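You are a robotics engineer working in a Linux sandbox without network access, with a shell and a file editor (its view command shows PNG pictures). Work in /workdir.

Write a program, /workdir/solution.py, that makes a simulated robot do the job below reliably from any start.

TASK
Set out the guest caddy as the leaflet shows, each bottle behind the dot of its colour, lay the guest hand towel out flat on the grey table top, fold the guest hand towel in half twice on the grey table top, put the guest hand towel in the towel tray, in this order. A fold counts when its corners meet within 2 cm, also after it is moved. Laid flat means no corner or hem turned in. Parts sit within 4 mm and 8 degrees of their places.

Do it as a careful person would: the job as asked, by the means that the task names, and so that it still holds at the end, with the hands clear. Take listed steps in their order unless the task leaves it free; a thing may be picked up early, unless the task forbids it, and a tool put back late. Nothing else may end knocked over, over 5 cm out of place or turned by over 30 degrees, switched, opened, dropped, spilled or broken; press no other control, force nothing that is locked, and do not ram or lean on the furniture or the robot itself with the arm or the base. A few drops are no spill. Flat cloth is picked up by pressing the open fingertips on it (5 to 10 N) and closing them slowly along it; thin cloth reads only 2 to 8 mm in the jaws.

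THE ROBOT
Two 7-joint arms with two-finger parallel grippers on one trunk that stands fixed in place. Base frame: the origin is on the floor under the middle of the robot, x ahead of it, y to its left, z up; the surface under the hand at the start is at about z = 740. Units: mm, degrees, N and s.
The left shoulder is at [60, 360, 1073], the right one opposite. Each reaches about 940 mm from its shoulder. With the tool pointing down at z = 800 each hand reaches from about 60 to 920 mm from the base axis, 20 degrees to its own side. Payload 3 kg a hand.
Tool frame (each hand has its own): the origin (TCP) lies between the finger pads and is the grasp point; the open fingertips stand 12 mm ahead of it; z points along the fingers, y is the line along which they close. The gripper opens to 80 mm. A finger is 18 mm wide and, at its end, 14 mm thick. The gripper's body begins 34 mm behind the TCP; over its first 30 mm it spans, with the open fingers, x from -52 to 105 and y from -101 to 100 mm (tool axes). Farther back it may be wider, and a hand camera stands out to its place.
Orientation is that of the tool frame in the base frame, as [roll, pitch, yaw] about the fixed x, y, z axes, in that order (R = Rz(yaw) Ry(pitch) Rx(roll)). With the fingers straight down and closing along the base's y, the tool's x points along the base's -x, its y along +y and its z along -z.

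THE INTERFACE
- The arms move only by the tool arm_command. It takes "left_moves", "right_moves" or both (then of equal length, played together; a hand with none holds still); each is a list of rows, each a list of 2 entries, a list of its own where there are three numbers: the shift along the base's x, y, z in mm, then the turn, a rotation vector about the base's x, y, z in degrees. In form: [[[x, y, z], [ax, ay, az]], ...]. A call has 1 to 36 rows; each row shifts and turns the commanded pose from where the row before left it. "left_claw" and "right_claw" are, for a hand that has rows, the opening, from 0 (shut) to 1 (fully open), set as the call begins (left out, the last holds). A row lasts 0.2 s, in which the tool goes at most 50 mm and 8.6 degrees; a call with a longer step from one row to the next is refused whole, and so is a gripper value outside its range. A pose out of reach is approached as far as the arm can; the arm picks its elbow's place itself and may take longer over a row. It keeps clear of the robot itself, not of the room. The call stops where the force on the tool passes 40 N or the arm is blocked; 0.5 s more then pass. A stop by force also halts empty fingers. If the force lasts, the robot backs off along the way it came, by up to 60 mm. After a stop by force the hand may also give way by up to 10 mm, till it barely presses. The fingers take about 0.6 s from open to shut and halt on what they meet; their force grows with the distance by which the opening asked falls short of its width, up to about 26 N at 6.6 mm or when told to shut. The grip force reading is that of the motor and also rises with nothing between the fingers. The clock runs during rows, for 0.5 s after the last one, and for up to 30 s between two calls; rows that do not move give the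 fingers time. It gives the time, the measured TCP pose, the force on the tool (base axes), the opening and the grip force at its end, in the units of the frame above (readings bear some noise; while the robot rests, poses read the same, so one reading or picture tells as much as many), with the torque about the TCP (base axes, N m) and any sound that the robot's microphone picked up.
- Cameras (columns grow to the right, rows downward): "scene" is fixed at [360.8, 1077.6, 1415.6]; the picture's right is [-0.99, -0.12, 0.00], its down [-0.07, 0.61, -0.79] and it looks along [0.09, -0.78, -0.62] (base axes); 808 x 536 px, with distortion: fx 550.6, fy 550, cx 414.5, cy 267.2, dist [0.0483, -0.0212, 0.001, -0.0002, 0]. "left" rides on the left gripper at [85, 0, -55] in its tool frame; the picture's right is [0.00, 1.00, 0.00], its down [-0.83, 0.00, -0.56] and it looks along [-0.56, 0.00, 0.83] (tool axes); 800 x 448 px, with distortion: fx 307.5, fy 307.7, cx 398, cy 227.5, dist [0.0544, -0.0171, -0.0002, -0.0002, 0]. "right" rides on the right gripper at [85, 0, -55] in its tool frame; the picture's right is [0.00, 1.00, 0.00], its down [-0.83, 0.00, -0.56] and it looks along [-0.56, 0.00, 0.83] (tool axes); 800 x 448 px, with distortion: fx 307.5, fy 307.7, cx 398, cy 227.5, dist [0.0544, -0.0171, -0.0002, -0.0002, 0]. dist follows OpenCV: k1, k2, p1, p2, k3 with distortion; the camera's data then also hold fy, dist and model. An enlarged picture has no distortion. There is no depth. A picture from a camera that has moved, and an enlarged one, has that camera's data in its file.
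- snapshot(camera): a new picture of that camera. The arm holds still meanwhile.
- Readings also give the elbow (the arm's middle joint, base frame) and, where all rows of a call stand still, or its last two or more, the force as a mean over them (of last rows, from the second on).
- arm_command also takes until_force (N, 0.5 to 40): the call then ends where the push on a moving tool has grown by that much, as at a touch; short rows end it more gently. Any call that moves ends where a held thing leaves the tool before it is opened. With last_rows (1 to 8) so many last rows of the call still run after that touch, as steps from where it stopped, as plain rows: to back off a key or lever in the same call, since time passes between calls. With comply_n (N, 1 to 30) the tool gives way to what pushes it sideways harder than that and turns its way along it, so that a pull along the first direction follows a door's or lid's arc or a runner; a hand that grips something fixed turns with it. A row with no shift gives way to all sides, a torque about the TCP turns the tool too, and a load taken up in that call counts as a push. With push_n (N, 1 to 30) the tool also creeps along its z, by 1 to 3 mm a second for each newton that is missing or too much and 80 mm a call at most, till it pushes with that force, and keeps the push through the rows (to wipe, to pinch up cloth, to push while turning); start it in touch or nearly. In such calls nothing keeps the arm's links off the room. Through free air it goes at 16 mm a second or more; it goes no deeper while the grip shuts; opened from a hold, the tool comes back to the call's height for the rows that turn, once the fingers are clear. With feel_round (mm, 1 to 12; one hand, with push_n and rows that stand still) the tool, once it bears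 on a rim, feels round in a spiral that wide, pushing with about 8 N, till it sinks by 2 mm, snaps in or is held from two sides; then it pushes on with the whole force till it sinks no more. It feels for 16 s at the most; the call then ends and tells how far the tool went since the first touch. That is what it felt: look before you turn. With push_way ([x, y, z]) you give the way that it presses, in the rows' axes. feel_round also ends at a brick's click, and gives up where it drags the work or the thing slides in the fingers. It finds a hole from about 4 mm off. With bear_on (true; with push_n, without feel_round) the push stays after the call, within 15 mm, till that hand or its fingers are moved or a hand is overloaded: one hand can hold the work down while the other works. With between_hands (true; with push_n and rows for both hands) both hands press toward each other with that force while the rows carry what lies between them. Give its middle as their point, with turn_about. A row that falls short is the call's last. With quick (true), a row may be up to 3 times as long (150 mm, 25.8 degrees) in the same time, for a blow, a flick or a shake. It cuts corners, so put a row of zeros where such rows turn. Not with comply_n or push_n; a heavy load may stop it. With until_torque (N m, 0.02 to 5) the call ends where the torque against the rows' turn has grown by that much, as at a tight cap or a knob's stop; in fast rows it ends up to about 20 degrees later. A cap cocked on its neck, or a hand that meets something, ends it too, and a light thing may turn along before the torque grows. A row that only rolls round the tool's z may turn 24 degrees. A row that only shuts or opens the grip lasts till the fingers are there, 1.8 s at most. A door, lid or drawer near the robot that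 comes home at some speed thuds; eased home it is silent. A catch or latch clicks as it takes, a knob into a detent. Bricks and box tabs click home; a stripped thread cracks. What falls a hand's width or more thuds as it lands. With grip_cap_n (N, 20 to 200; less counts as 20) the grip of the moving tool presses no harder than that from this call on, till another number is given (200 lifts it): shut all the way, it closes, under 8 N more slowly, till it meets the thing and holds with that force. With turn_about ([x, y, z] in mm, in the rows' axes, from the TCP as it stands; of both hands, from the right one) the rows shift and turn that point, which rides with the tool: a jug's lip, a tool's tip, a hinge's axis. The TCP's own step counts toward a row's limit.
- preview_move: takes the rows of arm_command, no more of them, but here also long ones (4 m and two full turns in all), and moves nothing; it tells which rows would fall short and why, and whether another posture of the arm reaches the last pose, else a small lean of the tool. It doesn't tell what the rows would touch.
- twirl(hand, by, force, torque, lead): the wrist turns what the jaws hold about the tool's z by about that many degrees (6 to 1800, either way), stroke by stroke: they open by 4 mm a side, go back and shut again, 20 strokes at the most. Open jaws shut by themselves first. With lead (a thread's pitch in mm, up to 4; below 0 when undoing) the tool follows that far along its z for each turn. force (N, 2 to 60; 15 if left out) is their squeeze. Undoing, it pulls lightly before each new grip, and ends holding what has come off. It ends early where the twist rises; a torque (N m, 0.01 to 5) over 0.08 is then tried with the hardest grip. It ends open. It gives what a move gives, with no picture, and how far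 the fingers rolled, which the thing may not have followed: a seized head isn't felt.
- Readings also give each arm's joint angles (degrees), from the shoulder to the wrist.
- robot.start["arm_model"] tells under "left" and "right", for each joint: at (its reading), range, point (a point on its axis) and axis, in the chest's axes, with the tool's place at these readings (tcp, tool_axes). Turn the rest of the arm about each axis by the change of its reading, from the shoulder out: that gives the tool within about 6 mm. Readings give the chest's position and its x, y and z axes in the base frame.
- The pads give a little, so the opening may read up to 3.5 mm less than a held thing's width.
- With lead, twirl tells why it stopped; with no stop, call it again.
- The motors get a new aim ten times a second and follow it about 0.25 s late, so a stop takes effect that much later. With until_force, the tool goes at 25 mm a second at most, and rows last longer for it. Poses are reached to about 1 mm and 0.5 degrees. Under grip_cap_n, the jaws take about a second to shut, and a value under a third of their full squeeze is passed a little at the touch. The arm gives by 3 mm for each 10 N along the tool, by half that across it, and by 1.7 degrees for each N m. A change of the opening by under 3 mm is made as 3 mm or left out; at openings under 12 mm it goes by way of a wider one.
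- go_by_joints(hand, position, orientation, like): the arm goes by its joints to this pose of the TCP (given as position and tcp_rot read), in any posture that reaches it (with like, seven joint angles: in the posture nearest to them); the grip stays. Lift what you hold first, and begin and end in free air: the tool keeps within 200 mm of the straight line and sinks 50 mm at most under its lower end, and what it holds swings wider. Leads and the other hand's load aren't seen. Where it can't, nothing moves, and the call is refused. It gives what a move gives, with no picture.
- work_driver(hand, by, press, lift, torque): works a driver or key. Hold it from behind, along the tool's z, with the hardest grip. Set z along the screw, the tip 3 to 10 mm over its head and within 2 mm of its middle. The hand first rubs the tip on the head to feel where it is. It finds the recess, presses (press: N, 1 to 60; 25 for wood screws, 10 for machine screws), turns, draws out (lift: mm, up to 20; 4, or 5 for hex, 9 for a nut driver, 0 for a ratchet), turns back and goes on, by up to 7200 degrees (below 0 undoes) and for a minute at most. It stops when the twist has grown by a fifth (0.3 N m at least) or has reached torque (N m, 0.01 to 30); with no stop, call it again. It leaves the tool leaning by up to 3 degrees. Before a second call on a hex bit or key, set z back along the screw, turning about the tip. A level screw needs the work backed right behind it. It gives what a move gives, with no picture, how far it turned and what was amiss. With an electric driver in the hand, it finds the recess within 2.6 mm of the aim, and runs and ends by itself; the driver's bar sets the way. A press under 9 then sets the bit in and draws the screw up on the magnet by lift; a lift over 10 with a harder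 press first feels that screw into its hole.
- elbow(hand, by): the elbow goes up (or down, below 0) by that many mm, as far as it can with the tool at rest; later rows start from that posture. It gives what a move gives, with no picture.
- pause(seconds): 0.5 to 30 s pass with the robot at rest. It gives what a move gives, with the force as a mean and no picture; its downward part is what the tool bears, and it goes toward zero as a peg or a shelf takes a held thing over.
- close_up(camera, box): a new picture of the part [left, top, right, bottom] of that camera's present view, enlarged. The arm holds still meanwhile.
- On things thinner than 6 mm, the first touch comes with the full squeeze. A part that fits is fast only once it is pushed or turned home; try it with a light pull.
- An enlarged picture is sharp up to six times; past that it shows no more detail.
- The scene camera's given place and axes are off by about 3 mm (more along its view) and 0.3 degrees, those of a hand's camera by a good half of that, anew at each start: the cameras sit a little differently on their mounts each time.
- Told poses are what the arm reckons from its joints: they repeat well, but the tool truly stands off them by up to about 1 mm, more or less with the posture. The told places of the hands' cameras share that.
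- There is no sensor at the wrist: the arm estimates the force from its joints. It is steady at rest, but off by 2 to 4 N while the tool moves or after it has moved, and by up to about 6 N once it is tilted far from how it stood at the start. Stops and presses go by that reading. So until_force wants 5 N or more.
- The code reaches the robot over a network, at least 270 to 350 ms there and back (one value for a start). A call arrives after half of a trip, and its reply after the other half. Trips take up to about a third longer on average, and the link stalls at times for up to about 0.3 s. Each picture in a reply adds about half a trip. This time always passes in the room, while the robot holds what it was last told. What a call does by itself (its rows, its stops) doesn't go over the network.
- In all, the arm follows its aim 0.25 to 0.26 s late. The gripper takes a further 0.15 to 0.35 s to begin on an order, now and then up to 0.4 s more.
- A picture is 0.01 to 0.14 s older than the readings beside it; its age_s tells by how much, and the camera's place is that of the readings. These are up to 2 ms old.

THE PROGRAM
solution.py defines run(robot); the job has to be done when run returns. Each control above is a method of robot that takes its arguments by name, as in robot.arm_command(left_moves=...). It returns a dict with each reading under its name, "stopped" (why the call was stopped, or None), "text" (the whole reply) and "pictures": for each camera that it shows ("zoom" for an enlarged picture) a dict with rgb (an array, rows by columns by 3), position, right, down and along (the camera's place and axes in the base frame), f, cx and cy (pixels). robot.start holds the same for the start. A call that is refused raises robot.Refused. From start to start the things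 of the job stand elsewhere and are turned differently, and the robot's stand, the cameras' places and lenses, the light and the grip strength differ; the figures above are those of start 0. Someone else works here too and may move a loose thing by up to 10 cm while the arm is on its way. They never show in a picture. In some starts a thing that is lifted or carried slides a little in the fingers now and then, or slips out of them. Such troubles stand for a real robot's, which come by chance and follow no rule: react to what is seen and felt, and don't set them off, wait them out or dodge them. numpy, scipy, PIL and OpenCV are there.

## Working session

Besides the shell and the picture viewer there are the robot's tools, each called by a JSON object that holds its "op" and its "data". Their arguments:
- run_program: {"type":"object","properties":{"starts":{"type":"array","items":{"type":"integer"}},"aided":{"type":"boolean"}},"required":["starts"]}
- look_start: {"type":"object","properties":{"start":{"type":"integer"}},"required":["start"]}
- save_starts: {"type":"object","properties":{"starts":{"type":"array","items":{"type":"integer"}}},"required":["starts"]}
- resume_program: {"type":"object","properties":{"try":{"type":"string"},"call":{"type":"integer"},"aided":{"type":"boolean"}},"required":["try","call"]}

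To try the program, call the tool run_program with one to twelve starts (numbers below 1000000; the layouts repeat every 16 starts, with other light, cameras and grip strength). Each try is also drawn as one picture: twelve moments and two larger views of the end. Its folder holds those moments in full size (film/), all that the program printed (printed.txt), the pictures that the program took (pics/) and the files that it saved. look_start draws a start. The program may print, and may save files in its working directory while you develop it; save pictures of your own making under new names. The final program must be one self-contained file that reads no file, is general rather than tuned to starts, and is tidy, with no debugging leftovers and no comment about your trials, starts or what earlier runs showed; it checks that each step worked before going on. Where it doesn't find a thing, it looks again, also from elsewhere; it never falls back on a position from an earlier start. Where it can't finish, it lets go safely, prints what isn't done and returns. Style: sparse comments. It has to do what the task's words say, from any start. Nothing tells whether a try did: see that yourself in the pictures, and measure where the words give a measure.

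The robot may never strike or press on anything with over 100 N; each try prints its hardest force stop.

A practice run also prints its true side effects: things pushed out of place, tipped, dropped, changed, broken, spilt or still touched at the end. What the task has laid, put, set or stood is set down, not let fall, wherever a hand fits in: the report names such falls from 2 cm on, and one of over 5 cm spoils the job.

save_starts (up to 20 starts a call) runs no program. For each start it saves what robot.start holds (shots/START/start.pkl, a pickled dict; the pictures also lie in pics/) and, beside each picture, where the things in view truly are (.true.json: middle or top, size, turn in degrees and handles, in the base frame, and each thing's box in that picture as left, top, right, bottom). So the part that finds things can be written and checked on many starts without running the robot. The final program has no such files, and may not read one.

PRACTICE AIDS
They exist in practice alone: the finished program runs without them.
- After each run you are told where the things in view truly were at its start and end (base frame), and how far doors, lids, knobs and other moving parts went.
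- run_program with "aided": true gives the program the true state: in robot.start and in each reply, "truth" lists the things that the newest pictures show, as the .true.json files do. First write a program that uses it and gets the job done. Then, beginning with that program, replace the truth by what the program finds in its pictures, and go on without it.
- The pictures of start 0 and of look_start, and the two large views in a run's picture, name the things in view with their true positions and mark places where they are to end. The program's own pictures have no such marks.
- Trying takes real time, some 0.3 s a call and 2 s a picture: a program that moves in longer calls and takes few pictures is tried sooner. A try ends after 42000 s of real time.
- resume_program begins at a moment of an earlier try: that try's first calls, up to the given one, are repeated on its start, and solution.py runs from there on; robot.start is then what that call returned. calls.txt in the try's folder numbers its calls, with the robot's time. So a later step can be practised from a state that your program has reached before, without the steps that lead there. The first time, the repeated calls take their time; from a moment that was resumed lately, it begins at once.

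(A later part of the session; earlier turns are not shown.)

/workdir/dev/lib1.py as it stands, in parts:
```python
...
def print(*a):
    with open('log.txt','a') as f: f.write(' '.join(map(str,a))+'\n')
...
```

View /workdir/runs/058_start362/film.png

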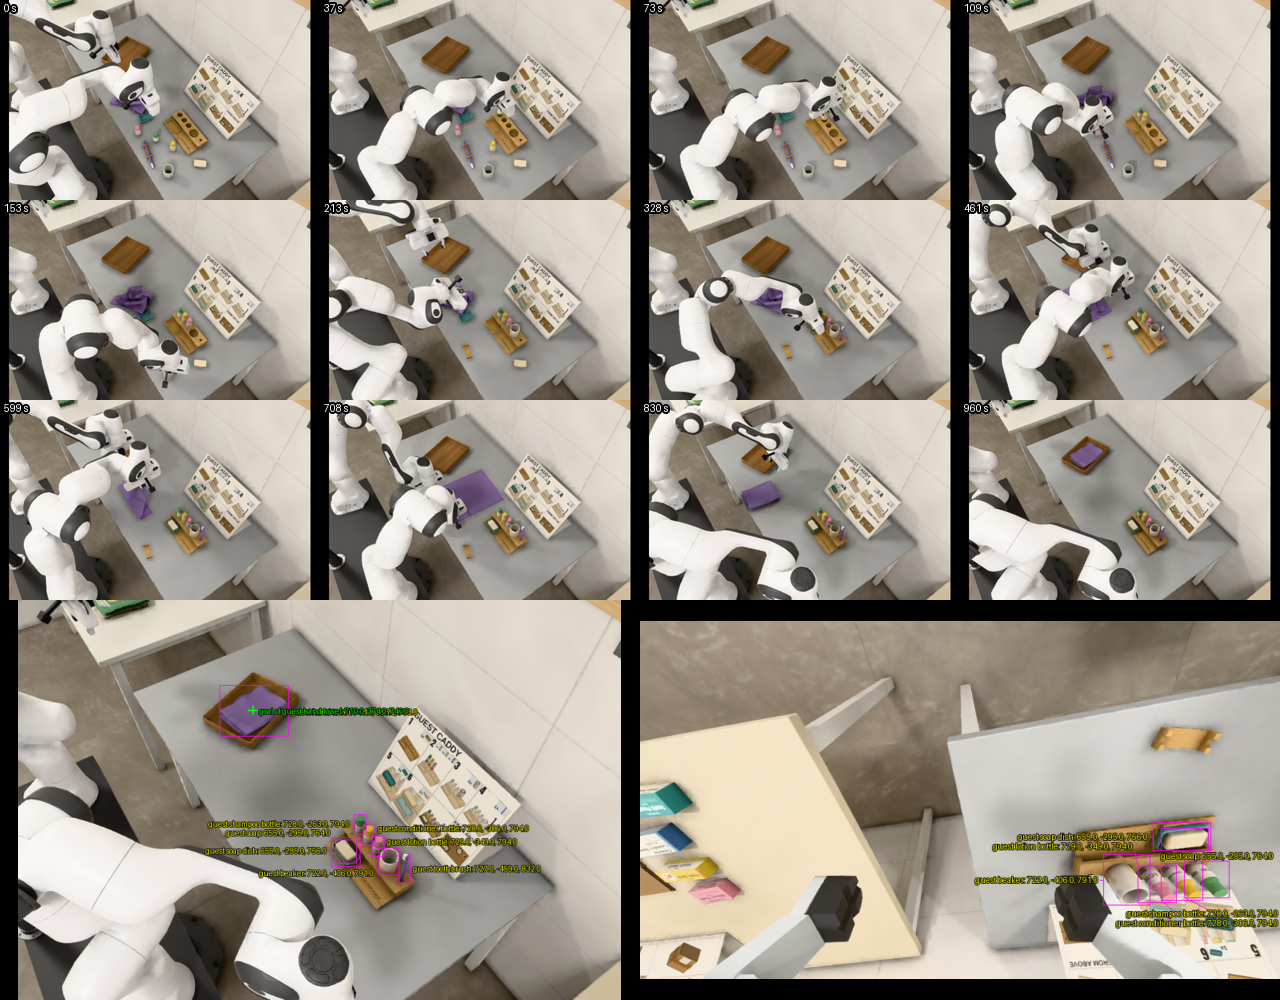

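```bash
cd /workdir; ls -la; cat src/*.py | cmp - solution.py && echo same; wc solution.py; ls runs | tail -20; python -c "import ast;ast.parse(open('solution.py').read());print('ok')"
```

```text
total 260
drwxr-xr-x  30 agent agent   4096 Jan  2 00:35 .
drwxr-xr-x  22 root  root    4096 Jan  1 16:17 ..
drwxr-xr-x   2 agent agent   4096 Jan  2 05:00 __pycache__
drwxr-xr-x   2 agent agent   4096 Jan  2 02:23 dev
drwxr-xr-x   2 agent agent   4096 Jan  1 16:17 pics
drwxr-xr-x 426 agent agent  16384 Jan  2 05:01 runs
drwxr-xr-x  57 agent agent   4096 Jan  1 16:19 shots
-rw-r--r--   1 agent agent 127521 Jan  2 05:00 solution.py
drwxr-xr-x   2 agent agent   4096 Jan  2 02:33 src
drwxr-xr-x   2 agent agent   4096 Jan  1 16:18 src_017
drwxr-xr-x   2 agent agent   4096 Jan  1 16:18 src_020
drwxr-xr-x   2 agent agent   4096 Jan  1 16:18 src_022
drwxr-xr-x   2 agent agent   4096 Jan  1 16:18 src_023
drwxr-xr-x   2 agent agent   4096 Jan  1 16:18 src_027
drwxr-xr-x   2 agent agent   4096 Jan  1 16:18 src_028
drwxr-xr-x   2 agent agent   4096 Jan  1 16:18 src_029
drwxr-xr-x   2 agent agent   4096 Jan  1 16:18 src_030
drwxr-xr-x   2 agent agent   4096 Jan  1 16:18 src_031
drwxr-xr-x   2 agent agent   4096 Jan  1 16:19 src_032
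drwxr-xr-x   2 agent agent   4096 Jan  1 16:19 src_033
drwxr-xr-x   2 agent agent   4096 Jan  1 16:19 src_039
drwxr-xr-x   2 agent agent   4096 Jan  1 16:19 src_040
drwxr-xr-x   2 agent agent   4096 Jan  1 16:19 src_040b
drwxr-xr-x   2 agent agent   4096 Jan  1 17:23 src_041
drwxr-xr-x   2 agent agent   4096 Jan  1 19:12 src_042
drwxr-xr-x   2 agent agent   4096 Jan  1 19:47 src_043
drwxr-xr-x   3 agent agent   4096 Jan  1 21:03 src_044
drwxr-xr-x   2 agent agent   4096 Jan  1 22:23 src_045
drwxr-xr-x   2 agent agent   4096 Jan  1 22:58 src_046
drwxr-xr-x   2 agent agent   4096 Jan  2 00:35 src_047
drwxr-xr-x   3 agent agent   4096 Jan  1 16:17 start0
same
  2433  15447 127521 solution.py
054_start330
054_start331
054_start332
054_start333
054_start335
055_start330
056_start330
057_start336
057_start337
057_start338
057_start339
057_start340
057_start341
057_start342
057_start343
057_start344
057_start345
057_start346
057_start350
058_start362
ok
```

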